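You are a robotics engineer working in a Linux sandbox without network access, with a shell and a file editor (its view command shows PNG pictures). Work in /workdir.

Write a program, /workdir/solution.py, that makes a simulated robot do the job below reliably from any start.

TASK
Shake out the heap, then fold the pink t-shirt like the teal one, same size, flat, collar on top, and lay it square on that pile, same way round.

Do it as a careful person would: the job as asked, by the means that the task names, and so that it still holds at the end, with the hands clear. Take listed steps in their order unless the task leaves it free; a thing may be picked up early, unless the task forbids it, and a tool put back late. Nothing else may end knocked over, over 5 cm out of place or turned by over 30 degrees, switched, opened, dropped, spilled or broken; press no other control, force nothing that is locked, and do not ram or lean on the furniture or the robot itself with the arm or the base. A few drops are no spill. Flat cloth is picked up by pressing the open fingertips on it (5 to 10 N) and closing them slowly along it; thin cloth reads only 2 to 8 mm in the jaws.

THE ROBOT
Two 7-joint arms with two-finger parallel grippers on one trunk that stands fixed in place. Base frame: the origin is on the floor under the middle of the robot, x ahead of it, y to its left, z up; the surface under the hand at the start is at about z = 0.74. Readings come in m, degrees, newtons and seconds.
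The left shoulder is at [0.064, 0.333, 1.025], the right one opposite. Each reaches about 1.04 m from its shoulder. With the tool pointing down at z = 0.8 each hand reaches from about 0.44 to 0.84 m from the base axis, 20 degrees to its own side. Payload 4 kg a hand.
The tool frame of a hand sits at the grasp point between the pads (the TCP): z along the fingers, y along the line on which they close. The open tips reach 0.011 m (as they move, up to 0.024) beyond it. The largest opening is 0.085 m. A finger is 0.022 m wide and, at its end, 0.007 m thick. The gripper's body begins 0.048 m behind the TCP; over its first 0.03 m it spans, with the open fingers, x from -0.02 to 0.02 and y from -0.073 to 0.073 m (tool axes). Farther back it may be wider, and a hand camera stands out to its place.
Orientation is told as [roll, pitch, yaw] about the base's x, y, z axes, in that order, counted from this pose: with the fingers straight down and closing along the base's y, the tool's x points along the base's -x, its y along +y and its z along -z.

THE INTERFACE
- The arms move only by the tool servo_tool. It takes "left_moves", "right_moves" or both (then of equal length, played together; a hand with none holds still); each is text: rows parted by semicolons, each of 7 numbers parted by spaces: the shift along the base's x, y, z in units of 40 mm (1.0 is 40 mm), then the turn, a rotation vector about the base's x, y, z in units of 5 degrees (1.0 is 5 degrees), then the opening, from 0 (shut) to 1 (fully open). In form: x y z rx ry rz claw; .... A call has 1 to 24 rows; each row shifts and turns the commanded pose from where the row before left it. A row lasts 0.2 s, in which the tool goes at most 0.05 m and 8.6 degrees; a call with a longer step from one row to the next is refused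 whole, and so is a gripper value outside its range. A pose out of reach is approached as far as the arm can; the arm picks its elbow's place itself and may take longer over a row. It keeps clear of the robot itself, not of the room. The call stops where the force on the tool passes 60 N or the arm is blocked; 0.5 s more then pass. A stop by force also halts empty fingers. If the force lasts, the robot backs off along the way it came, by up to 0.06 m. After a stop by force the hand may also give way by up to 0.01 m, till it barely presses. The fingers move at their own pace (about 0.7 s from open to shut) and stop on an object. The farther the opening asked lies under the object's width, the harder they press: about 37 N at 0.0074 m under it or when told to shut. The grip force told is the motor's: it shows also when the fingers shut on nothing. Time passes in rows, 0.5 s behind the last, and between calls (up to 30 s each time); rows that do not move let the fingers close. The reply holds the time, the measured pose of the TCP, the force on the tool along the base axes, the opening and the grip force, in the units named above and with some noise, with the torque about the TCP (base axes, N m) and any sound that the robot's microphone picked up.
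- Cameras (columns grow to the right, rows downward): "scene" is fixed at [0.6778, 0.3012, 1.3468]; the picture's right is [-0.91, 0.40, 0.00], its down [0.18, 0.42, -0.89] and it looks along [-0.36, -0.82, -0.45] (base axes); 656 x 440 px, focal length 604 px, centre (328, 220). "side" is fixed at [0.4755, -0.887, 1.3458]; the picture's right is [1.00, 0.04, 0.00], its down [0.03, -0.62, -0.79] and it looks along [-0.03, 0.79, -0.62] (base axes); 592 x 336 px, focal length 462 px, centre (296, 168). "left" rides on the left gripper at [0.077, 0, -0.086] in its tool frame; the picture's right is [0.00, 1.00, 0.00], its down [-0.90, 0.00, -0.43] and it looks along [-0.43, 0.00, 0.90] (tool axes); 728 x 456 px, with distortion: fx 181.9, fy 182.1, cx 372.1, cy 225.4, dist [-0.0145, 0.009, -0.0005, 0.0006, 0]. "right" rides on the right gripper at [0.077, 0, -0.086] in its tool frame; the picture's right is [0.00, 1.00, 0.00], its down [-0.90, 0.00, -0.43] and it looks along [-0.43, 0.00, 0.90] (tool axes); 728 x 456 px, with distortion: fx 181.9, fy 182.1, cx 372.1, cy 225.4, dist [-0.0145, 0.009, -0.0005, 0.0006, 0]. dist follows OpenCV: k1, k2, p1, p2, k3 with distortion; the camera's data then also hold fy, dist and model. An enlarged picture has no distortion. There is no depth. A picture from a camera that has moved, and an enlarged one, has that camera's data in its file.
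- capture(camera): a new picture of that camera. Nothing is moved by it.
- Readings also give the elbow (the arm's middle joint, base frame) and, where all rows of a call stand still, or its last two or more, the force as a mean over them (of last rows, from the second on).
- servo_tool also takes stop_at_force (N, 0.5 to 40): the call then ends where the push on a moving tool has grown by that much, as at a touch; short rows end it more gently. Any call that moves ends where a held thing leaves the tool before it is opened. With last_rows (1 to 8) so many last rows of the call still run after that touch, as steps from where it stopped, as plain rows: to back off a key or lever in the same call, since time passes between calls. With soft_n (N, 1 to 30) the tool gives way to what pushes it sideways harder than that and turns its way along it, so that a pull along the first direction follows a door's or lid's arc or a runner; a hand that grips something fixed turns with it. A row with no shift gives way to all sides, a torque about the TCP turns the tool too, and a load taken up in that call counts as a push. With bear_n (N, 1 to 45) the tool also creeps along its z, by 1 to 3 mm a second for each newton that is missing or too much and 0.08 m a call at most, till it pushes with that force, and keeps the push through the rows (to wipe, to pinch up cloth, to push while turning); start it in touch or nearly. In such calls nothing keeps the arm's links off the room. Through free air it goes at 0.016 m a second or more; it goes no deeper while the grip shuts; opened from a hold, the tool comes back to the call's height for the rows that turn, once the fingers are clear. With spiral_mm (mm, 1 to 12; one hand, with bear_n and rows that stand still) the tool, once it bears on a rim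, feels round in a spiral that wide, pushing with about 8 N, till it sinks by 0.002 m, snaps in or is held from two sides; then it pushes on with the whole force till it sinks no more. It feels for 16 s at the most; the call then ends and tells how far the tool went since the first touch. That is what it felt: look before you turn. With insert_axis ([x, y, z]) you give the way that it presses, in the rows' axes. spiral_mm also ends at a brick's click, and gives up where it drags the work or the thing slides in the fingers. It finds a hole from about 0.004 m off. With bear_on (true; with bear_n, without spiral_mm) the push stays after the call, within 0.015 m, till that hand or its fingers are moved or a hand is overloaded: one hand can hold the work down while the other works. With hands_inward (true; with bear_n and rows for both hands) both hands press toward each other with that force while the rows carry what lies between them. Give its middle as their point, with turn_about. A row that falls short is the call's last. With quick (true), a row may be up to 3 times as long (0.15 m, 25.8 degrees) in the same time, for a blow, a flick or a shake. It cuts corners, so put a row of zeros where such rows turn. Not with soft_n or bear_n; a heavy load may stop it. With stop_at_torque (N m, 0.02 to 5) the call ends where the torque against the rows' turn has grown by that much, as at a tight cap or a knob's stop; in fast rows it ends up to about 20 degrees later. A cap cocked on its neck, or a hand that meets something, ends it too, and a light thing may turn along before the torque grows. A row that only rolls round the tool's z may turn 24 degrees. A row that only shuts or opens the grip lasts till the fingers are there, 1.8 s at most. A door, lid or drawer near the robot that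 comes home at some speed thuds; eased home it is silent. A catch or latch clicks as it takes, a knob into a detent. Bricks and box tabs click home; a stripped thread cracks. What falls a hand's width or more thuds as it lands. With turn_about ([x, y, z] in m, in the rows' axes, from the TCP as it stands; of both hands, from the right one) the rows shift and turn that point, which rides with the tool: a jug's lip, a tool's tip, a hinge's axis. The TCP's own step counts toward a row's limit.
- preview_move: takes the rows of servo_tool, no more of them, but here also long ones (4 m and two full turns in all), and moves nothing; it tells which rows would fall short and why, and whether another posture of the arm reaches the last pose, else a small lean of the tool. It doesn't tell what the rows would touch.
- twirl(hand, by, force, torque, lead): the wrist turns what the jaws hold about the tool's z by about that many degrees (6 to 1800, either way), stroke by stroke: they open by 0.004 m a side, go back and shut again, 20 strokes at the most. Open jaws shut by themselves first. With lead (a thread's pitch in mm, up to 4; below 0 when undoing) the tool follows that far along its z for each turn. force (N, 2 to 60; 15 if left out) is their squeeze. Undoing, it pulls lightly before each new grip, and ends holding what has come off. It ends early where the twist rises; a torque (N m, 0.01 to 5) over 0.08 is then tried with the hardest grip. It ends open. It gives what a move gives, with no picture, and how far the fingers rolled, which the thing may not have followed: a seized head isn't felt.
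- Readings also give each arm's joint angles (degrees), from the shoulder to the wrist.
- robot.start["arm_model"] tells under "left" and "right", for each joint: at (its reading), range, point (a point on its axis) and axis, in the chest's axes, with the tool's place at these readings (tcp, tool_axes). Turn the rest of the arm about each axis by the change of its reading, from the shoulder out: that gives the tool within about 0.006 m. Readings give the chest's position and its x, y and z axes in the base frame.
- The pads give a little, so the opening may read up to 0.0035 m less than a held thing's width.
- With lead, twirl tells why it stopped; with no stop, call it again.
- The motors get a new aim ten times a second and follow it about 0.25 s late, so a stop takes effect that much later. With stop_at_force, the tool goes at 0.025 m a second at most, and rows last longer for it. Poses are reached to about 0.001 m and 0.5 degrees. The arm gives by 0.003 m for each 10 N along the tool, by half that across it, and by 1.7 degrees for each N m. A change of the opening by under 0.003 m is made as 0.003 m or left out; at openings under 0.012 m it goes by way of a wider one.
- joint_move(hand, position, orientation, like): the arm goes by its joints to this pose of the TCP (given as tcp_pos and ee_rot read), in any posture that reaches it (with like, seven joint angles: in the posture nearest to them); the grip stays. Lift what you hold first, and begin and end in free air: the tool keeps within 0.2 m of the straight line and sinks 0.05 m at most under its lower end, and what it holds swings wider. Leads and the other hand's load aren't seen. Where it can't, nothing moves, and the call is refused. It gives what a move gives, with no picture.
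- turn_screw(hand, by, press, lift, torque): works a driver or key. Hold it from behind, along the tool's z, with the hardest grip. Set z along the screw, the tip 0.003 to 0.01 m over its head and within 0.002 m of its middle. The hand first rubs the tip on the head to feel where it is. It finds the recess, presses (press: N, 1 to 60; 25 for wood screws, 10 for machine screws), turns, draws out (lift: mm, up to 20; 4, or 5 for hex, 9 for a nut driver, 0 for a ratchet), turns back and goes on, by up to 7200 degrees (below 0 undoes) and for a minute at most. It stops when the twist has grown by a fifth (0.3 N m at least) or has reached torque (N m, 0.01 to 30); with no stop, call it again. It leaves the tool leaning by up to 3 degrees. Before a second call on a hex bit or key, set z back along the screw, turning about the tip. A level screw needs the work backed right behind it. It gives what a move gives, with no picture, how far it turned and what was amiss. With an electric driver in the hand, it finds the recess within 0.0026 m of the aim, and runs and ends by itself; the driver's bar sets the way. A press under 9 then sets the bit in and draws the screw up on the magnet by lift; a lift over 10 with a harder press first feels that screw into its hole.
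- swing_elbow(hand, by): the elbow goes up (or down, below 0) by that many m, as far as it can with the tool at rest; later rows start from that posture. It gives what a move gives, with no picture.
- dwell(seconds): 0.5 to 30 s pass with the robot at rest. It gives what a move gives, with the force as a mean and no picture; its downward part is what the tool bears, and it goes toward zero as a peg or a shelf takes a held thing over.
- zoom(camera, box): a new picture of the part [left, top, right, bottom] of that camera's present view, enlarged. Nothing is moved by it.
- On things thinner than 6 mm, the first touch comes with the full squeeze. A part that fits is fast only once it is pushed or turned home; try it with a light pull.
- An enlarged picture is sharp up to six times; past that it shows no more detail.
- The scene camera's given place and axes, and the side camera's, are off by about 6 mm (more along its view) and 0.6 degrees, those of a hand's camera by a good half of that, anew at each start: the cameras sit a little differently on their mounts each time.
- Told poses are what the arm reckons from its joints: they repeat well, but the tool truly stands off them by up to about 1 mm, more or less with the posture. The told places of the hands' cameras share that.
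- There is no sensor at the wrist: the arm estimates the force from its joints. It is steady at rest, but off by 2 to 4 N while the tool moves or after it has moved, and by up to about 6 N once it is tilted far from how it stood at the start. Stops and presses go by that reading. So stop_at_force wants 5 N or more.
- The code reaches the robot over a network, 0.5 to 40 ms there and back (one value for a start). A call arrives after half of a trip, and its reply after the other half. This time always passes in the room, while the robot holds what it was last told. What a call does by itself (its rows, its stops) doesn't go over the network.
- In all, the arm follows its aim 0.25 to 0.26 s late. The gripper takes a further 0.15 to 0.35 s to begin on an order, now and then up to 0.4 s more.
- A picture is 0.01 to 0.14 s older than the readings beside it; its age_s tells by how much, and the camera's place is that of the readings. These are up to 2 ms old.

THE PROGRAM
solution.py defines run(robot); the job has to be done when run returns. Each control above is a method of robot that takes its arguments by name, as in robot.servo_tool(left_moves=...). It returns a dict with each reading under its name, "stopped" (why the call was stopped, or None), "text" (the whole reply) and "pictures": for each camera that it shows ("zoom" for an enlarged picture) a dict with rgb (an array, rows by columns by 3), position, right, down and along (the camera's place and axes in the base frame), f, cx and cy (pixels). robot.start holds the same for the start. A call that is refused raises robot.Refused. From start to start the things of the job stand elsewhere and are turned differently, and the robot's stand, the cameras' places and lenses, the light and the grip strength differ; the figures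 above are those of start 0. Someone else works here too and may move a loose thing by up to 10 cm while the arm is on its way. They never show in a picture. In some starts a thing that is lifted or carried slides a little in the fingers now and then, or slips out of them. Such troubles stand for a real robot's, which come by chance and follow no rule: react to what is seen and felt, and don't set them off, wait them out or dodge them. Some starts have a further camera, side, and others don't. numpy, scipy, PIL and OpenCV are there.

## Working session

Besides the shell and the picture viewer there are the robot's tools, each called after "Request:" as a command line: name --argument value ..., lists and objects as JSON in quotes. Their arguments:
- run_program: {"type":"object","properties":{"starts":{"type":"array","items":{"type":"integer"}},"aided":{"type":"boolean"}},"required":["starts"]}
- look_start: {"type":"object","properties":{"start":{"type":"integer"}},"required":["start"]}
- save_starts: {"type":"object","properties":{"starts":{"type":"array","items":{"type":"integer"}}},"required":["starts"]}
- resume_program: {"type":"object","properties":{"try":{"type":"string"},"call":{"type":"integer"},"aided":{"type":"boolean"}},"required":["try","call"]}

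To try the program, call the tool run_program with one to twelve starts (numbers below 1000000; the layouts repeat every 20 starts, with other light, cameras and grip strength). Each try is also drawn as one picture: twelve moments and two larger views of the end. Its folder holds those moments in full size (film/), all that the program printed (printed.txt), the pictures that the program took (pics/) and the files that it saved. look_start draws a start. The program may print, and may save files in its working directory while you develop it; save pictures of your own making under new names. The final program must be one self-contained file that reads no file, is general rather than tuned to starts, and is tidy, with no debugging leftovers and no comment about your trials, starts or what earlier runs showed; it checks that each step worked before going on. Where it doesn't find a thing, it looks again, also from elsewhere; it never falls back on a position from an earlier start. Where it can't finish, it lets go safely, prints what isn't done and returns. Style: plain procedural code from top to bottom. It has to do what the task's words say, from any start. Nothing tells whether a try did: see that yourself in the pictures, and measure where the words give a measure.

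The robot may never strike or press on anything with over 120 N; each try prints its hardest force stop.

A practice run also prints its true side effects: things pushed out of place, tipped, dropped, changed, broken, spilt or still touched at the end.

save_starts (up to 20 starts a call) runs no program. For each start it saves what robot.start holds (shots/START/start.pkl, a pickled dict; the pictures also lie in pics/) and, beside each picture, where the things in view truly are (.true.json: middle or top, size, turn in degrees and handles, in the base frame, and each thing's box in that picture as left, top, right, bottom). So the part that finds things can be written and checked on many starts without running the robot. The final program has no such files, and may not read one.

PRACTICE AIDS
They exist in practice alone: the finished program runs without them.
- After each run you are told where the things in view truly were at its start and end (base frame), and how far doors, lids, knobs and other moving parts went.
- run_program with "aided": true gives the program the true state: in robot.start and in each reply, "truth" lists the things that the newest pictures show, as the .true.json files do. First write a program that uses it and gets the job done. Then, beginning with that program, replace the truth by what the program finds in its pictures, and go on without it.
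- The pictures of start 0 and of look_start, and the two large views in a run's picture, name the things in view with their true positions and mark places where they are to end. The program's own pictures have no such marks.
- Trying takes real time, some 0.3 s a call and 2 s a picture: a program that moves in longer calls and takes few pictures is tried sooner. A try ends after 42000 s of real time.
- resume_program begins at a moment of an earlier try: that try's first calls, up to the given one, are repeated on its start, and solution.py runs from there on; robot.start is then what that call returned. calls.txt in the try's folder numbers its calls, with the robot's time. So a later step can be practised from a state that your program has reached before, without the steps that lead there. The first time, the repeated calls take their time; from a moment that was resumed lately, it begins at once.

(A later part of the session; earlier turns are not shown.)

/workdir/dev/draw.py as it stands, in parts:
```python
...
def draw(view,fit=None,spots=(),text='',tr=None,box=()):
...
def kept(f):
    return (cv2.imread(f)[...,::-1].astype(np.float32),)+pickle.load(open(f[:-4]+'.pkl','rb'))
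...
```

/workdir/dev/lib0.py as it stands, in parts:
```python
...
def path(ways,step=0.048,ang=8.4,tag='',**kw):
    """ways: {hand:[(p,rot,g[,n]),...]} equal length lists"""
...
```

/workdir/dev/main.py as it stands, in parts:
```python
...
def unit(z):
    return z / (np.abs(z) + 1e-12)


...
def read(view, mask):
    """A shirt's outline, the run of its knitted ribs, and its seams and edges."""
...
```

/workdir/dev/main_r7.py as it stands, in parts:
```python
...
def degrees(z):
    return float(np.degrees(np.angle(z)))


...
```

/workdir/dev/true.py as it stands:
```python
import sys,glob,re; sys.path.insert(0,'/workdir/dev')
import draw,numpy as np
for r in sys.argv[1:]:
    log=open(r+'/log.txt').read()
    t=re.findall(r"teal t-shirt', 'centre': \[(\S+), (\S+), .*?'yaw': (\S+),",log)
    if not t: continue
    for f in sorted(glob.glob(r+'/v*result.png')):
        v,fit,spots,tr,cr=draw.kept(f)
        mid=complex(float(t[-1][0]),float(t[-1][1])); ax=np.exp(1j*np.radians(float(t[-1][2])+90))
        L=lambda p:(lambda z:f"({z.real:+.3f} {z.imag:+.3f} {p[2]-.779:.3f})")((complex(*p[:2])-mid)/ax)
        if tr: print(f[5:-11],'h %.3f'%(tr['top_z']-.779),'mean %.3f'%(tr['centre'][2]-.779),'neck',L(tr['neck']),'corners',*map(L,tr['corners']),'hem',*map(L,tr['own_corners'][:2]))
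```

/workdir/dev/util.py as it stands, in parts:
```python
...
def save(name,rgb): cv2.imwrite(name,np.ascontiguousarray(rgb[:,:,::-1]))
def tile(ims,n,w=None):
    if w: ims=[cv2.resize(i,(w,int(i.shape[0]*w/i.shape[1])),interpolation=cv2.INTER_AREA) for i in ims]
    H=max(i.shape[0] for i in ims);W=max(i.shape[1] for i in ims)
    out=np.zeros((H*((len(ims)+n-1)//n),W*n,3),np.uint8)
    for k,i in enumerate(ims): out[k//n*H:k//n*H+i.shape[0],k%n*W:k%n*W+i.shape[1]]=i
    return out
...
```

```bash
cd /workdir; python3 dev/true.py runs/024_start* 2>&1 | cut -c10-200; for r in runs/024_start*; do echo "== $r $(awk '/^\[/{for(i=1;i<=NF;i++) if($i=="real") t+=$(i+1)} /  kept/{printf "%s@%d ", substr($2,4), t} END{print "end@" t}' $r/log.txt | sed 's/pile@[0-9]* //g; s/hover@[0-9]* //g')"; grep -h -E "NOTE|package:|  collar |  result|TROUBLE|again" $r/log.txt | sed "s/\['it .*//; s/\['a p.*//; s/{'name.*//" | cut -c1-150; done
```

```text
60/v16 h 0.046 mean 0.015 neck (+0.149 +0.002 0.002) corners (-0.223 +0.107 -0.003) (-0.176 -0.143 0.024) (+0.134 -0.132 0.006) (+0.128 +0.129 0.030) hem (+0.049 +0.031 0.006) (+0.099 -0.010 
60/v17 h 0.046 mean 0.014 neck (+0.145 +0.008 0.002) corners (-0.222 +0.106 -0.012) (-0.177 -0.142 0.022) (+0.128 -0.134 0.008) (+0.112 +0.128 0.037) hem (+0.048 +0.033 0.009) (+0.096 -0.007 
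60/v18 h 0.042 mean 0.014 neck (+0.145 +0.004 0.002) corners (-0.224 +0.105 -0.008) (-0.182 -0.148 0.005) (+0.134 -0.129 0.009) (+0.112 +0.124 0.038) hem (+0.048 +0.033 0.009) (+0.096 -0.007 
61/v17 h 0.038 mean 0.012 neck (+0.181 +0.010 0.010) corners (-0.170 -0.135 0.021) (+0.153 -0.143 0.013) (+0.179 +0.114 0.011) (-0.179 +0.121 0.010) hem (+0.105 +0.008 0.010) (+0.128 -0.112 0
61/v18 h 0.037 mean 0.012 neck (+0.183 +0.011 0.003) corners (-0.170 -0.135 0.021) (+0.154 -0.140 0.015) (+0.178 +0.113 0.015) (-0.178 +0.122 0.009) hem (+0.105 +0.009 0.010) (+0.128 -0.111 0
61/v19 h 0.038 mean 0.012 neck (+0.181 +0.002 0.009) corners (-0.171 -0.136 0.019) (+0.152 -0.151 0.011) (+0.174 +0.111 0.009) (-0.178 +0.120 0.013) hem (+0.105 +0.008 0.010) (+0.126 -0.120 0
63/v13 h 0.050 mean 0.017 neck (+0.156 +0.004 0.004) corners (-0.167 -0.129 0.014) (+0.119 -0.138 0.008) (+0.154 +0.110 0.029) (-0.185 +0.121 0.016) hem (+0.054 -0.051 0.002) (+0.095 -0.040 0
63/v14 h 0.051 mean 0.016 neck (+0.153 +0.005 0.003) corners (-0.168 -0.126 0.015) (+0.117 -0.134 0.010) (+0.150 +0.109 0.033) (-0.189 +0.123 0.009) hem (+0.051 -0.049 0.002) (+0.092 -0.037 0
63/v15 h 0.049 mean 0.016 neck (+0.152 -0.000 0.004) corners (-0.175 -0.127 0.020) (+0.115 -0.138 0.004) (+0.141 +0.107 0.030) (-0.188 +0.120 0.018) hem (+0.052 -0.051 0.002) (+0.092 -0.039 0
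64/v12 h 0.050 mean 0.015 neck (+0.161 +0.014 0.006) corners (-0.185 +0.110 0.009) (-0.164 -0.134 0.015) (+0.127 -0.169 -0.002) (+0.146 +0.113 0.009) hem (+0.119 +0.002 0.004) (+0.157 -0.104 
64/v13 h 0.048 mean 0.015 neck (+0.162 +0.015 0.004) corners (-0.186 +0.110 0.006) (-0.163 -0.133 0.015) (+0.127 -0.169 -0.002) (+0.144 +0.113 0.012) hem (+0.119 +0.002 0.004) (+0.156 -0.101 
64/v14 h 0.048 mean 0.014 neck (+0.161 +0.007 0.004) corners (-0.186 +0.108 0.014) (-0.165 -0.135 0.012) (+0.126 -0.170 -0.006) (+0.143 +0.112 0.013) hem (+0.119 +0.001 0.004) (+0.155 -0.107 
65/v15 h 0.036 mean 0.012 neck (+0.159 -0.003 0.002) corners (-0.180 +0.118 0.008) (-0.178 -0.137 0.012) (+0.134 -0.149 0.010) (+0.149 +0.127 0.013) hem (+0.112 +0.009 0.007) (+0.131 -0.111 0
65/v16 h 0.036 mean 0.012 neck (+0.159 -0.002 0.002) corners (-0.182 +0.117 0.019) (-0.178 -0.137 0.011) (+0.136 -0.144 0.019) (+0.144 +0.122 0.015) hem (+0.112 +0.009 0.007) (+0.130 -0.111 0
65/v17 h 0.037 mean 0.012 neck (+0.158 -0.010 0.002) corners (-0.181 +0.116 0.014) (-0.177 -0.146 0.006) (+0.131 -0.155 0.003) (+0.143 +0.117 0.021) hem (+0.111 +0.005 0.010) (+0.131 -0.116 0
66/v13 h 0.035 mean 0.012 neck (+0.156 +0.013 0.002) corners (-0.164 -0.144 0.019) (+0.124 -0.157 -0.004) (+0.149 +0.134 0.015) (-0.202 +0.119 0.010) hem (+0.090 +0.013 0.004) (+0.141 -0.102 
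66/v14 h 0.035 mean 0.011 neck (+0.155 +0.015 0.002) corners (-0.202 +0.119 0.009) (-0.164 -0.144 0.019) (+0.124 -0.156 -0.005) (+0.147 +0.132 0.022) hem (+0.090 +0.014 0.003) (+0.141 -0.102 
66/v15 h 0.037 mean 0.011 neck (+0.155 +0.005 0.002) corners (-0.202 +0.116 0.013) (-0.170 -0.152 0.020) (+0.144 -0.140 0.012) (+0.143 +0.127 0.011) hem (+0.090 +0.013 0.003) (+0.142 -0.102 0
67/v14 h 0.062 mean 0.015 neck (-0.109 +0.098 0.003) corners (-0.213 -0.072 -0.037) (+0.104 -0.151 0.008) (+0.130 +0.124 0.012) (-0.162 +0.185 0.011) hem (+0.100 +0.004 0.014) (+0.134 -0.074 
67/v15 h 0.061 mean 0.014 neck (-0.109 +0.098 0.002) corners (-0.214 -0.071 -0.037) (+0.104 -0.149 0.008) (+0.128 +0.125 0.013) (-0.168 +0.189 -0.001) hem (+0.098 +0.006 0.015) (+0.132 -0.071
67/v16 h 0.060 mean 0.014 neck (-0.109 +0.098 0.002) corners (-0.214 -0.071 -0.037) (+0.104 -0.151 0.005) (+0.128 +0.125 0.013) (-0.169 +0.188 0.001) hem (+0.098 +0.006 0.015) (+0.132 -0.075 
68/v15 h 0.049 mean 0.017 neck (+0.165 +0.008 0.002) corners (-0.186 +0.088 0.014) (-0.164 -0.139 0.012) (+0.138 -0.137 0.011) (+0.167 +0.108 0.032) hem (+0.110 -0.012 0.005) (+0.129 -0.056 0
68/v16 h 0.048 mean 0.016 neck (+0.161 +0.014 0.002) corners (-0.188 +0.090 0.006) (-0.164 -0.139 0.012) (+0.138 -0.131 0.013) (+0.154 +0.114 0.031) hem (+0.109 -0.009 0.005) (+0.127 -0.053 0
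68/v17 h 0.048 mean 0.016 neck (+0.163 +0.011 0.002) corners (-0.188 +0.088 0.011) (-0.164 -0.140 0.011) (+0.138 -0.134 0.010) (+0.155 +0.110 0.030) hem (+0.109 -0.009 0.005) (+0.127 -0.054 0
69/v13 h 0.042 mean 0.014 neck (+0.191 -0.009 -0.010) corners (-0.157 -0.121 0.017) (+0.152 -0.160 0.011) (+0.199 +0.130 0.000) (-0.150 +0.128 0.015) hem (+0.042 -0.055 0.002) (+0.128 -0.123 
69/v14 h 0.039 mean 0.013 neck (+0.191 -0.008 -0.010) corners (-0.155 -0.125 0.023) (+0.152 -0.153 0.020) (+0.196 +0.128 0.014) (-0.156 +0.127 0.010) hem (+0.041 -0.054 0.002) (+0.127 -0.123 
69/v15 h 0.039 mean 0.013 neck (+0.192 -0.013 -0.011) corners (-0.160 -0.130 0.014) (+0.149 -0.165 -0.004) (+0.195 +0.118 0.019) (-0.157 +0.120 0.024) hem (+0.041 -0.054 0.002) (+0.128 -0.124
70/v13 h 0.040 mean 0.012 neck (+0.167 +0.016 0.002) corners (-0.179 +0.126 0.011) (-0.164 -0.130 0.025) (+0.146 -0.130 0.013) (+0.147 +0.143 0.027) hem (+0.098 +0.010 0.005) (+0.139 -0.096 0
70/v14 h 0.040 mean 0.012 neck (+0.166 +0.017 0.002) corners (-0.180 +0.125 0.010) (-0.164 -0.130 0.024) (+0.129 -0.145 0.002) (+0.139 +0.141 0.024) hem (+0.098 +0.010 0.005) (+0.139 -0.095 0
70/v15 h 0.039 mean 0.012 neck (+0.166 +0.012 0.002) corners (-0.180 +0.125 0.013) (-0.173 -0.127 0.026) (+0.145 -0.133 0.010) (+0.139 +0.134 0.029) hem (+0.098 +0.010 0.005) (+0.139 -0.096 0
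71/v12 h 0.039 mean 0.013 neck (+0.162 +0.006 0.002) corners (-0.188 +0.120 0.016) (-0.170 -0.137 0.019) (+0.154 -0.142 0.024) (+0.146 +0.122 0.004) hem (-0.001 +0.015 0.006) (+0.123 -0.061 0
71/v13 h 0.040 mean 0.012 neck (+0.161 +0.009 0.002) corners (-0.191 +0.119 0.012) (-0.171 -0.136 0.018) (+0.151 -0.130 0.015) (+0.142 +0.122 0.012) hem (-0.002 +0.015 0.006) (+0.121 -0.060 0
71/v14 h 0.039 mean 0.012 neck (+0.161 -0.004 0.002) corners (-0.189 +0.114 0.007) (-0.165 -0.156 0.015) (+0.152 -0.158 0.013) (+0.142 +0.117 0.015) hem (-0.002 +0.015 0.006) (+0.121 -0.070 0
== runs/024_start60 tip@122 tip@1727 tip@2151 hem@3514 side@4625 fold_side@5288 half@5868 fold_side@5919 half@6547 lift@7293 result@8940 result@9057 result@9230 end@9230
TROUBLE stopped in row 8 (right hand): the held thing left the tool; the commanded pose is now the measured one
  collar 0.891 (0.004-0.092j) 4.297 true 0.09
TROUBLE the collar does not lie in the middle
  collar 0.756 (0.019-0.113j) 4.44 true 0.112
  NOTE short 0.066
  collar 0.772 (0.016-0.136j) -2.149 true 0.136
  package: length 0.342 short 0.066 spot -0.074 hem off 0.02
  result [-0.01   0.036 -0.001  0.007] out 0.025 -0.007 turn 1.783 collar 0.875 -0.008 1.0 creased 0.002 
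  result [-0.015  0.034 -0.001  0.002] out 0.02 -0.011 turn 1.528 collar 0.682 0.0 1.0 creased 0.009 
  result [-0.015  0.036  0.002  0.   ] out 0.022 -0.011 turn 1.783 collar 0.771 -0.004 1.0 creased 0.005 
== runs/024_start61 tip@125 tip@1666 tip@3229 hem@4408 side@5721 fold_side@6491 half@7099 side@7153 fold_side@7701 half@8208 lift@8717 result@9581 result@9715 result@9918 end@9918
  collar 0.576 (0.023-0.17j) -5.013 true 0.173
TROUBLE the collar does not lie in the middle
  collar 0.669 (0.024-0.131j) 7.448 true 0.131
  NOTE short 0.08
  collar 0.685 (0.02-0.146j) 6.446 true 0.149
  package: length 0.351 short 0.08 spot -0.117 hem off 0.015
  result [0.02  0.002 0.019 0.001] out 0.026 -0.009 turn 0.127 collar 0.593 0.008 1.0 creased 0.014 
  result [ 0.017  0.003  0.019 -0.001] out 0.028 -0.013 turn 1.401 collar 0.57 -0.001 1.0 creased 0.007 
  result [ 0.016  0.003  0.019 -0.005] out 0.027 -0.011 turn 0.382 collar 0.593 -0.001 1.0 creased 0.01 
== runs/024_start62 tip@130 tip@1558 tip@2454 hem@3972 side@5199 tip@5999 side@7296 tip@7911 hem@8830 end@8830
TROUBLE the low end did not come down on the table
== runs/024_start63 tip@143 tip@1768 side@3031 side@3729 fold_side@4326 half@4935 lift@5546 result@6994 result@7261 result@7503 end@7503
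  collar 0.769 (0.013-0.101j) 5.73 true 0.107
  NOTE short 0.059
  collar 0.774 (0.022-0.131j) 2.005 true 0.135
  package: length 0.35 short 0.059 spot -0.075 hem off 0.026
  result [-0.001  0.008 -0.003  0.001] out 0.015 -0.023 turn 1.273 collar 0.713 -0.01 1.0 creased 0.009 [] 
  result [-0.006  0.012 -0.006 -0.001] out 0.015 -0.025 turn 1.019 collar 0.697 -0.007 1.0 creased 0.006 [] 
  result [-0.005  0.015 -0.002 -0.003] out 0.013 -0.022 turn -0.382 collar 0.744 -0.006 1.0 creased 0.008 [] 
== runs/024_start64 tip@136 hem@1722 side@2938 fold_side@3701 half@4236 lift@4829 result@6363 result@6572 result@6805 end@6805
  collar 0.888 (0.029-0.125j) 3.295 true 0.131
  NOTE short 0.057
  collar 0.815 (0.021-0.14j) -0.573 true 0.146
  package: length 0.342 short 0.057 spot -0.084 hem off 0.014
  result [-0.009  0.005  0.022 -0.002] out 0.015 -0.017 turn -3.31 collar 0.547 0.005 1.0 creased 0.001 
  result [-0.01   0.009  0.022 -0.005] out 0.018 -0.018 turn -3.565 collar 0.537 0.007 0.933 creased 0.006 
  result [-0.01   0.008  0.023 -0.007] out 0.018 -0.017 turn -4.202 collar 0.541 0.001 1.0 creased 0.003 
== runs/024_start65 tip@131 side@1663 hem@2342 tip@3785 side@4946 side@5694 fold_side@6327 half@6980 lift@7608 result@8747 result@8868 result@9012 end@9012
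  collar 0.76 (0.02-0.133j) 3.438 true 0.135
  NOTE short 0.079
  collar 0.746 (0.025-0.134j) 1.432 true 0.139
  package: length 0.349 short 0.079 spot -0.085 hem off 0.0
  result [0.001 0.007 0.03  0.   ] out 0.024 -0.006 turn 0.764 collar 0.771 0.002 1.0 creased 0.011 
  result [-0.     0.009  0.03  -0.003] out 0.025 -0.005 turn 0.764 collar 0.715 0.008 1.0 creased 0.007 
  result [-0.003  0.01   0.031 -0.007] out 0.018 -0.005 turn 0.764 collar 0.746 0.003 1.0 creased 0.0 
== runs/024_start66 tip@126 tip@1192 side@2654 side@3247 fold_side@3843 half@4396 lift@5074 result@6770 result@7019 result@7298 end@7298
  collar 0.734 (0.019-0.13j) 2.722 true 0.131
  NOTE short 0.066
  collar 0.764 (0.021-0.14j) -0.43 true 0.142
  package: length 0.35 short 0.066 spot -0.097 hem off 0.011
  result [-0.002  0.019  0.022 -0.002] out 0.02 -0.008 turn 2.165 collar 0.778 0.009 1.0 creased 0.001 
  result [-0.002  0.021  0.02  -0.004] out 0.02 -0.01 turn 3.183 collar 0.754 0.007 1.0 creased 0.001 
  result [-0.004  0.021  0.02  -0.009] out 0.016 -0.008 turn 2.419 collar 0.787 0.006 1.0 creased 0.001 
== runs/024_start67 tip@137 tip@1261 tip@3013 side@4271 side@4961 fold_side@5651 half@6300 lift@6878 result@8199 result@8522 result@8694 end@8694
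  collar 0.774 (0.017-0.117j) 2.292 true 0.131
  NOTE short 0.071
  collar 0.722 (0.016-0.147j) -1.576 true 0.155
  package: length 0.341 short 0.071 spot -0.104 hem off 0.025
  result [-0.045  0.048  0.009  0.049] out 0.044 -0.039 turn -1.783 collar 0.532 -0.021 0.419 creased 0.071 
  NOTE smoothing stopped
  result [-0.048  0.047  0.007  0.05 ] out 0.042 -0.04 turn -2.546 collar 0.549 -0.014 0.405 creased 0.084 
  result [-0.047  0.047  0.007  0.049] out 0.042 -0.04 turn -2.801 collar 0.533 -0.014 0.444 creased 0.081 
== runs/024_start68 tip@127 tip@1173 side@2316 side@2945 side@3653 side@4275 fold_side@4902 half@5545 lift@6159 result@7540 result@7747 result@7946 end@7946
  collar 0.781 (0.019-0.116j) 2.722 true 0.12
  NOTE short 0.061
  collar 0.788 (0.022-0.134j) 2.292 true 0.137
  package: length 0.356 short 0.061 spot -0.091 hem off 0.014
  result [ 0.008  0.009  0.006 -0.014] out 0.022 -0.026 turn 0.764 collar 0.731 0.009 1.0 creased 0.007 
  result [-0.001  0.006  0.004 -0.015] out 0.019 -0.028 turn 2.546 collar 0.695 0.008 1.0 creased 0.01 [] 
  result [ 0.     0.009  0.004 -0.016] out 0.017 -0.027 turn 2.037 collar 0.72 0.008 1.0 creased 0.011 [] 
== runs/024_start69 tip@130 tip@1637 side@2798 side@3378 fold_side@4100 half@4665 lift@5271 result@6814 result@7083 result@7350 end@7350
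  collar 0.743 (0.022-0.139j) 2.005 true 0.137
  NOTE short 0.074
  collar 0.714 (0.024-0.15j) 0.43 true 0.146
  package: length 0.356 short 0.074 spot -0.119 hem off 0.011
  result [ 0.026 -0.008  0.02   0.004] out 0.03 -0.008 turn -1.146 collar 0.568 -0.009 0.708 creased 0.007 
  result [ 0.027 -0.007  0.017  0.003] out 0.034 -0.008 turn -1.655 collar 0.586 -0.005 1.0 creased 0.003 
  result [ 0.027 -0.003  0.021 -0.002] out 0.036 -0.009 turn -5.093 collar 0.589 0.012 1.0 creased 0.001 
== runs/024_start70 tip@133 hem@1860 side@3140 side@3798 fold_side@4423 half@5061 lift@5704 result@7386 result@7566 result@7787 end@7787
  collar 0.793 (0.022-0.132j) 2.578 true 0.139
  NOTE short 0.069
  collar 0.82 (0.025-0.136j) 1.432 true 0.144
  package: length 0.357 short 0.069 spot -0.075 hem off 0.003
  result [0.009 0.001 0.009 0.013] out 0.017 -0.004 turn 1.273 collar 0.853 0.002 1.0 creased 0.002 
  result [0.003 0.007 0.009 0.008] out 0.015 -0.007 turn 0.764 collar 0.769 0.003 1.0 creased 0.005 [] 
  result [0.003 0.008 0.009 0.007] out 0.012 -0.004 turn 0.382 collar 0.792 0.001 1.0 creased 0.002 [] 
== runs/024_start71 tip@130 side@1694 side@2341 fold_side@3036 half@3712 lift@4385 result@6077 result@6303 result@6546 end@6546
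  collar 0.712 (0.013-0.132j) 1.289 true 0.125
  NOTE short 0.08
  collar 0.702 (0.014-0.144j) -4.297 true 0.14
  package: length 0.354 short 0.08 spot -0.084 hem off 0.011
  result [ 0.013  0.016  0.016 -0.007] out 0.022 -0.014 turn -0.891 collar 0.718 0.02 1.0 creased 0.003 
  result [ 0.007  0.016  0.015 -0.008] out 0.02 -0.014 turn -0.891 collar 0.771 0.023 1.0 creased 0.004 
  result [ 0.007  0.017  0.022 -0.014] out 0.02 -0.01 turn -0.764 collar 0.78 0.012 1.0 creased 0.001 
```

```bash
cd /workdir; python3 dev/res.py 6 330 runs/024_start6[0134] runs/024_start6[5678] runs/024_start69 runs/024_start7* 2>&1 | tail -3
```

```text
(no output)
```

View /workdir/view/a.png

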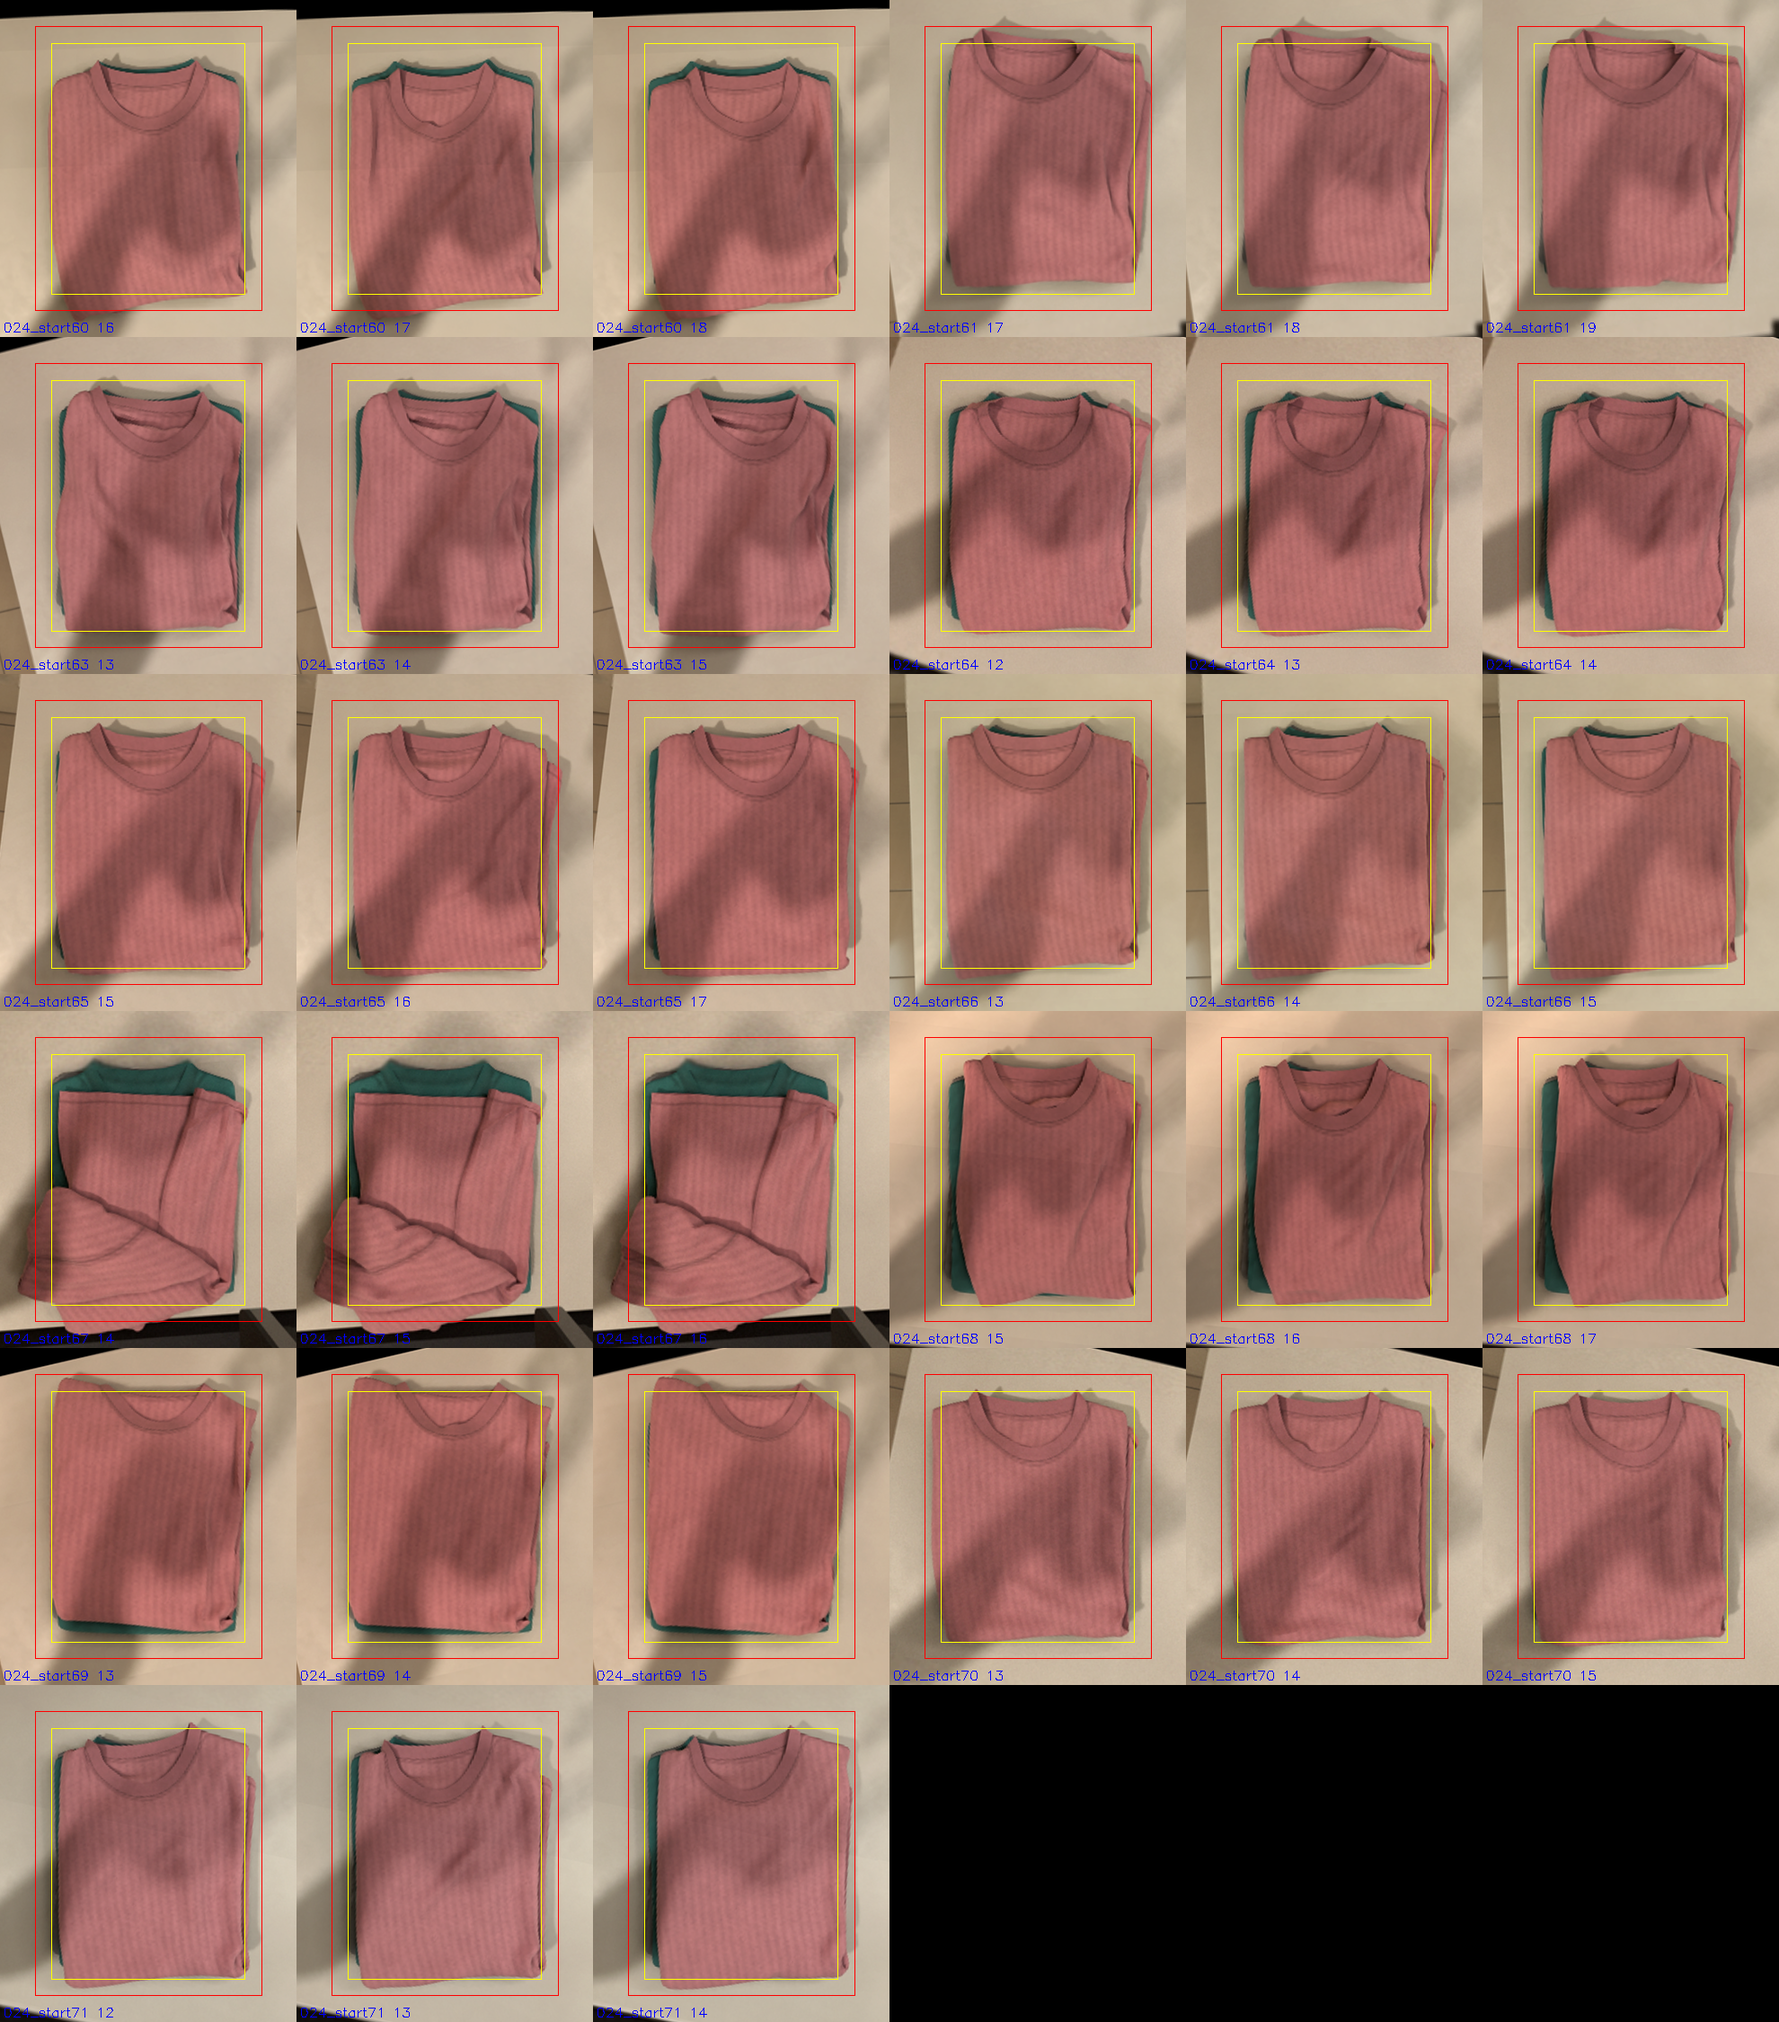

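```bash
cd /workdir; cat > dev/leftp.py <<'EOF'
import sys,glob,re; sys.path.insert(0,'/workdir/dev')
import draw,util,cv2,numpy as np
import main as M
ims=[]; S=1900; W=310; H=250
for r in sys.argv[1:]:
    fs=sorted(glob.glob(r+'/v*_lift.png'))
    log=open(r+'/log.txt').read()
    if not fs or '  lay ' not in log: continue
    v,fit,spots,tr,cr=draw.kept(fs[-1]); _,left,right=spots; along=M.unit(left-right); inward=-1j*along
    part=log[log.rindex('package:'):]
    d=re.search(r"\[down.*?l:\[(\S+), (\S+),",part,re.S); p=complex(float(d.group(1)),float(d.group(2)))
    w=re.search(r"\[lift.*?l:.*? w(\S+) g(\S+)",part,re.S)
    res=re.search(r"  result \[(.*?)\]",part); held=res.group(1).split()[2] if res else ''
    u,k=np.meshgrid(np.arange(W),np.arange(H)); o=p+0.08*along-0.04*inward
    z=o-along*u/S+inward*(H-k)/S
    im=cv2.remap(v,((z.imag-M.Y0)/M.RES).astype(np.float32),((z.real-M.X0)/M.RES).astype(np.float32),cv2.INTER_CUBIC)
    im=np.clip(im*(190/np.percentile(im,90)),0,255).astype(np.uint8)
    P=lambda q:(int(-((q-o)/along).real*S),int(H-((q-o)/inward).real*S))
    for s in(-1,1): cv2.line(im,P(p+s*0.0255*inward-0.011*along),P(p+s*0.0255*inward+0.011*along),(255,255,0),2)
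    for c in tr['own_corners'][:2]: cv2.drawMarker(im,P(complex(*c[:2])),(0,0,0),cv2.MARKER_CROSS,9)
    cv2.putText(im,r.split('start')[-1]+' held '+held+' w'+w.group(1)+' '+re.search(r'hem off (\S+)',part).group(1),(3,H-6),0,0.5,(0,0,255),1); ims.append(im)
util.save('/workdir/view/a.png',util.tile(ims,6))
EOF
python3 dev/leftp.py runs/023_start* runs/024_start*
```

```text
(no output)
```

View /workdir/view/a.png

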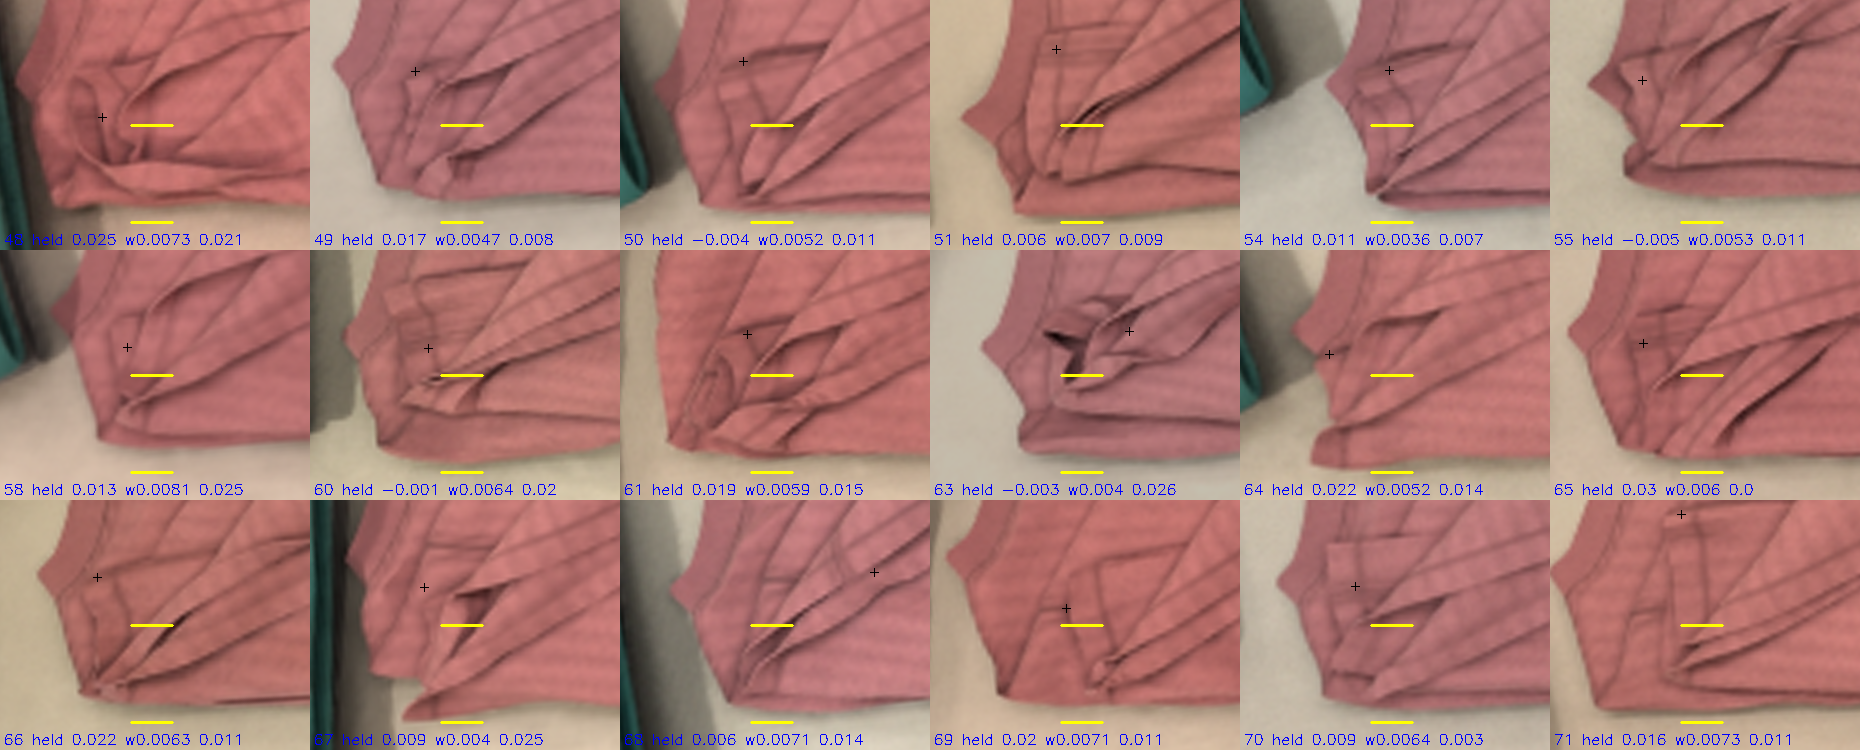

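```bash
cd /workdir; cat > dev/lays.py <<'EOF'
import sys,glob,re; sys.path.insert(0,'/workdir/dev')
import numpy as np,draw
for r in sys.argv[1:]:
    log=open(r+'/log.txt').read()
    if '  lay ' not in log: continue
    t=re.findall(r"teal t-shirt', 'centre': \[(\S+), (\S+), .*?'yaw': (\S+),",log)[0]
    mid=complex(float(t[0]),float(t[1])); ax=np.exp(1j*np.radians(float(t[2])+90))
    part=log[log.index('package:',log.rindex('  first fold',0,log.index('  lay '))):]
    L=lambda z:(lambda z:f"({z.real:+.3f} {z.imag:+.3f})")((z-mid)/ax)
    out=[r[5:8]+r[-2:],f"x{mid.real:.2f} a{np.degrees(np.angle(ax)):+3.0f}",re.search(r'  lay (.*)',part).group(1).ljust(19)]
    for tag in('panel',):
        d=re.search(r"\["+tag+r".*?l:\[(\S+), (\S+), (\S+)\].*?r:\[(\S+), (\S+), (\S+)\]",part,re.S); g=list(map(float,d.groups()))
        out+=[L(complex(*g[:2])),L(complex(*g[3:5]))]
    for tag in('lifted','over pile','flap','panel','result'):
        d=re.search(r"pic \S+scene.png "+tag+r" .*?'neck': \[(\S+), (\S+), (\S+)\]",part)
        if d and tag!='lifted': out+=[tag[:2],L(complex(float(d.group(1)),float(d.group(2))))]
    f=re.findall(r"follow pile (\S+) (\S+) (\S+)",part)[0]; out+=list(f)
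    print(*out)
EOF
python3 dev/lays.py runs/023_start* runs/024_start* | cut -c1-260; sed -n 1,30p dev/tagpics.py
```

```text
02348 x0.48 a +6 0.232 -0.012 0.141  (+0.099 -0.114) (-0.129 -0.106) ov (+0.177 -0.074) fl (+0.175 +0.148) pa (+0.172 +0.002) re (+0.172 +0.002) 0.607 (-0.003+0.007j) 0.0
02349 x0.55 a-13 0.24 -0.009 0.14    (+0.108 -0.110) (-0.127 -0.110) ov (+0.169 -0.070) fl (+0.165 +0.128) pa (+0.165 +0.032) re (+0.165 +0.032) 0.694 0.007j 0.382
02350 x0.54 a+12 0.261 -0.013 0.137  (+0.111 -0.105) (-0.147 -0.110) ov (+0.173 -0.063) fl (+0.168 +0.145) pa (+0.155 +0.028) re (+0.156 +0.028) 0.657 0.003j 0.0
02351 x0.48 a+12 0.248 -0.005 0.121  (+0.112 -0.110) (-0.134 -0.115) ov (+0.170 -0.087) fl (+0.167 +0.134) pa (+0.159 -0.004) re (+0.159 -0.011) 0.677 (0.003+0.013j) -0.764
02354 x0.56 a+20 0.268 0.008 0.137   (+0.124 -0.102) (-0.139 -0.099) ov (+0.157 -0.088) fl (+0.152 +0.139) pa (+0.145 +0.007) re (+0.147 +0.008) 0.766 (0.007-0.003j) -0.0
02355 x0.54 a-11 0.24 -0.005 0.134   (+0.110 -0.107) (-0.125 -0.109) ov (+0.179 -0.085) fl (+0.166 +0.142) pa (+0.162 +0.013) re (+0.162 +0.013) 0.545 0j 0.0
02358 x0.54 a+17 0.254 -0.0 0.148    (+0.122 -0.107) (-0.125 -0.092) ov (+0.186 -0.078) fl (+0.189 +0.128) pa (+0.180 +0.012) re (+0.181 +0.013) 0.751 (-0+0j) 0.382
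02460 x0.57 a +1 0.249 -0.014 0.136  (+0.096 -0.101) (-0.149 -0.090) ov (+0.147 -0.060) fl (+0.155 +0.150) pa (+0.152 +0.006) re (+0.152 +0.001) 0.647 (0.003-0.007j) -0.382
02461 x0.50 a -8 0.244 -0.02 0.146   (+0.105 -0.118) (-0.136 -0.110) ov (+0.167 -0.064) fl (+0.165 +0.151) pa (+0.181 +0.015) re (+0.181 +0.010) 0.576 (0.003+0.01j) -0.382
02463 x0.53 a-14 0.264 -0.01 0.131   (+0.117 -0.108) (-0.144 -0.106) ov (+0.153 -0.086) fl (+0.147 +0.135) pa (+0.152 +0.002) re (+0.156 +0.004) 0.529 (0.007+0.007j) 0.0
02464 x0.50 a+20 0.258 -0.009 0.14   (+0.107 -0.112) (-0.145 -0.105) ov (+0.154 -0.083) fl (+0.159 +0.133) pa (+0.163 +0.019) re (+0.162 +0.013) 0.801 (0.01+0.003j) 0.0
02465 x0.53 a +7 0.243 -0.02 0.134   (+0.094 -0.107) (-0.148 -0.109) ov (+0.159 -0.059) fl (+0.153 +0.149) pa (+0.159 +0.004) re (+0.159 -0.003) 0.571 -0j -0.764
02466 x0.49 a -2 0.257 -0.013 0.14   (+0.113 -0.111) (-0.144 -0.105) ov (+0.166 -0.075) fl (+0.160 +0.137) pa (+0.155 +0.019) re (+0.156 +0.013) 0.559 (0.003+0.003j) 0.0
02467 x0.42 a -4 0.243 -0.016 0.147  (+0.103 -0.107) (-0.138 -0.101) ov (-0.097 +0.015) fl (-0.107 +0.100) pa (-0.109 +0.098) re (-0.109 +0.098) 0.694 (-0.007+0.003j) 0.0
02468 x0.48 a +6 0.268 -0.011 0.134  (+0.119 -0.109) (-0.147 -0.109) ov (+0.164 -0.089) fl (+0.167 +0.126) pa (+0.164 +0.009) re (+0.165 +0.008) 0.637 (0.003+0j) 0.0
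02469 x0.55 a-13 0.255 -0.017 0.15   (+0.104 -0.112) (-0.146 -0.101) ov (+0.196 -0.066) fl (+0.190 +0.117) pa (+0.189 -0.010) re (+0.191 -0.009) 0.496 (-0.003+0.003j) -0.382
02470 x0.54 a+12 0.261 -0.015 0.136  (+0.112 -0.101) (-0.146 -0.108) ov (+0.168 -0.045) fl (+0.162 +0.162) pa (+0.169 +0.023) re (+0.167 +0.016) 0.698 (-0.01+0j) 0.0
02471 x0.48 a+12 0.247 -0.021 0.144  (+0.098 -0.110) (-0.146 -0.106) ov (+0.163 -0.059) fl (+0.163 +0.136) pa (+0.162 +0.011) re (+0.162 +0.006) 0.531 (-0.003+0.003j) -0.382
import sys; sys.path.insert(0,'/workdir/dev')
import util,cv2,numpy as np
# usage: tagpics.py N W cam tags(comma) crop(l,t,r,b or -) runs...
n,w,cam,tags=int(sys.argv[1]),int(sys.argv[2]),sys.argv[3],sys.argv[4].split(',')
ims=[]
for r in sys.argv[6:]:
    for f,tag,t in util.pics(r):
        if tag.replace(' ','_') in tags and cam in f.split('/')[-1]:
            im=cv2.imread(f)[...,::-1]
            if sys.argv[5]!='-': l,t_,rr,b=map(int,sys.argv[5].split(',')); im=im[t_:b,l:rr]
            im=np.clip(im*(200/np.percentile(im,92)),0,255).astype(np.uint8)
            im=cv2.resize(im,(w,int(im.shape[0]*w/im.shape[1])),interpolation=cv2.INTER_CUBIC)
            ims.append(util.label(im,r.split('/')[-1]+' '+tag))
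util.save('/workdir/view/a.png',util.tile(ims,n))
```

```bash
cd /workdir; python3 dev/tagpics.py 4 480 scene lifted,over_pile,flap,panel - runs/024_start69 runs/024_start70 runs/024_start60 runs/024_start68; for k in 69 60; do awk '/package:/{f=1} f{print} /\[let go/{if(f) exit}' runs/024_start$k/log.txt | grep -A2 -E "^\[(shut|rock|lift|turn|over pile|flap|panel)" | grep -v "^--" | sed -E 's/ q\[[^]]*\]//' | tr '\n' ' ' | sed 's/  */ /g; s/\[\(shut\|rock\|lift\|turn\|over pile\|flap\|panel\)/\n[\1/g' | cut -c1-260; echo; done
```

```text
[shut 1r] real 168 sim 270.4 (+2.0) l:[0.4029, -0.2671, 0.769] F[-1.0, -0.3, 7.5] w0.0085 g22.0 [70. 0. -6.] r:[0.3681, -0.5195, 0.7693] F[2.0, -1.4, 20.1] w0.0061 g17.3 [82. 0. -6.] 
[lift 9r] real 212 sim 274.0 (+3.6) l:[0.4853, -0.2641, 1.3262] F[-0.3, 2.7, -4.2] w0.0071 g20.0 [ 83. -40. -35.] r:[0.4452, -0.5302, 1.3312] F[-1.5, 2.0, -1.3] w0.0041 g21.7 [ 82. 0. -30.] 
[turn 4r] real 127 sim 276.3 (+2.3) l:[0.5994, -0.1382, 1.3259] F[-1.1, 2.7, -3.0] w0.0071 g19.5 [ 35. 20. -50.] r:[0.3942, -0.2923, 1.3313] F[-0.7, 0.2, -1.1] w0.0041 g21.4 [ 35. 22. -10.] 
[over pile 8r] real 133 sim 278.8 (+2.5) l:[0.6315, -0.1392, 1.2909] F[-1.0, 4.2, -3.7] w0.0071 g19.4 [-22. 49. -45.] r:[0.3983, -0.0625, 1.2997] F[1.9, -1.6, -0.1] w0.0041 g21.6 [-22. 16. 20.] 
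[flap 8r] real 184 sim 281.9 (+3.1) l:[0.6886, 0.0685, 1.0789] F[-2.3, 0.7, -2.0] w0.0071 g19.3 [-21. 13. -20.] r:[0.4508, 0.1496, 1.0795] F[0.5, -1.6, -0.5] w0.0041 g22.2 [-22. 0. 22.] 
[panel 8r] real 205 sim 285.0 (+3.1) l:[0.6264, -0.1783, 0.8249] F[-1.3, 2.6, -0.3] w0.0071 g19.1 [-18. 15. 0.] r:[0.3854, -0.1115, 0.8255] F[-0.6, -1.4, -0.2] w0.0041 g22.0 [-16. 0. 14.] 


[shut 1r] real 102 sim 363.9 (+1.8) l:[0.4016, -0.2341, 0.7693] F[-0.4, -0.2, 12.3] w0.0071 g6.9 [75. 0. -6.] r:[0.3916, -0.4824, 0.7699] F[1.8, 0.7, 19.1] w0.0071 g20.7 [87. 0. -6.] 
[lift 9r] real 166 sim 367.6 (+3.7) l:[0.4845, -0.2245, 1.3257] F[-0.5, 1.3, -2.5] w0.0064 g3.4 [ 87. -36. -31.] r:[0.4683, -0.4855, 1.3302] F[2.0, 1.5, -1.8] w0.006 g18.0 [ 87. 0. -30.] 
[turn 4r] real 205 sim 370.6 (+3.0) l:[0.5954, -0.0997, 1.3244] F[-2.3, 1.6, -1.2] w0.0064 g3.2 [ 43. 20. -50.] r:[0.4207, -0.2792, 1.3314] F[1.3, 1.8, -2.2] w0.006 g17.8 [ 43. 22. -10.] 
[over pile 8r] real 260 sim 373.3 (+2.7) l:[0.6615, -0.1031, 1.2885] F[-2.4, 1.8, -3.4] w0.0064 g3.0 [-10. 53. -45.] r:[0.4237, -0.0751, 1.2988] F[2.5, 1.2, -0.9] w0.006 g17.1 [-10. 16. 20.] 
[flap 8r] real 200 sim 375.7 (+2.4) l:[0.6757, 0.1145, 1.077] F[-0.3, 0.0, -1.3] w0.0043 g31.6 [-10. 10. -20.] r:[0.4308, 0.145, 1.0773] F[0.7, 1.3, 0.7] w0.006 g17.7 [-10. 0. 22.] 
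[panel 8r] real 304 sim 378.4 (+2.7) l:[0.6659, -0.1318, 0.8254] F[-1.3, -0.2, -0.1] w0.0043 g31.4 [-4. 15. -1.] r:[0.421, -0.1249, 0.8261] F[0.5, 1.5, 0.9] w0.006 g18.2 [-3. 0. 14.] 
```

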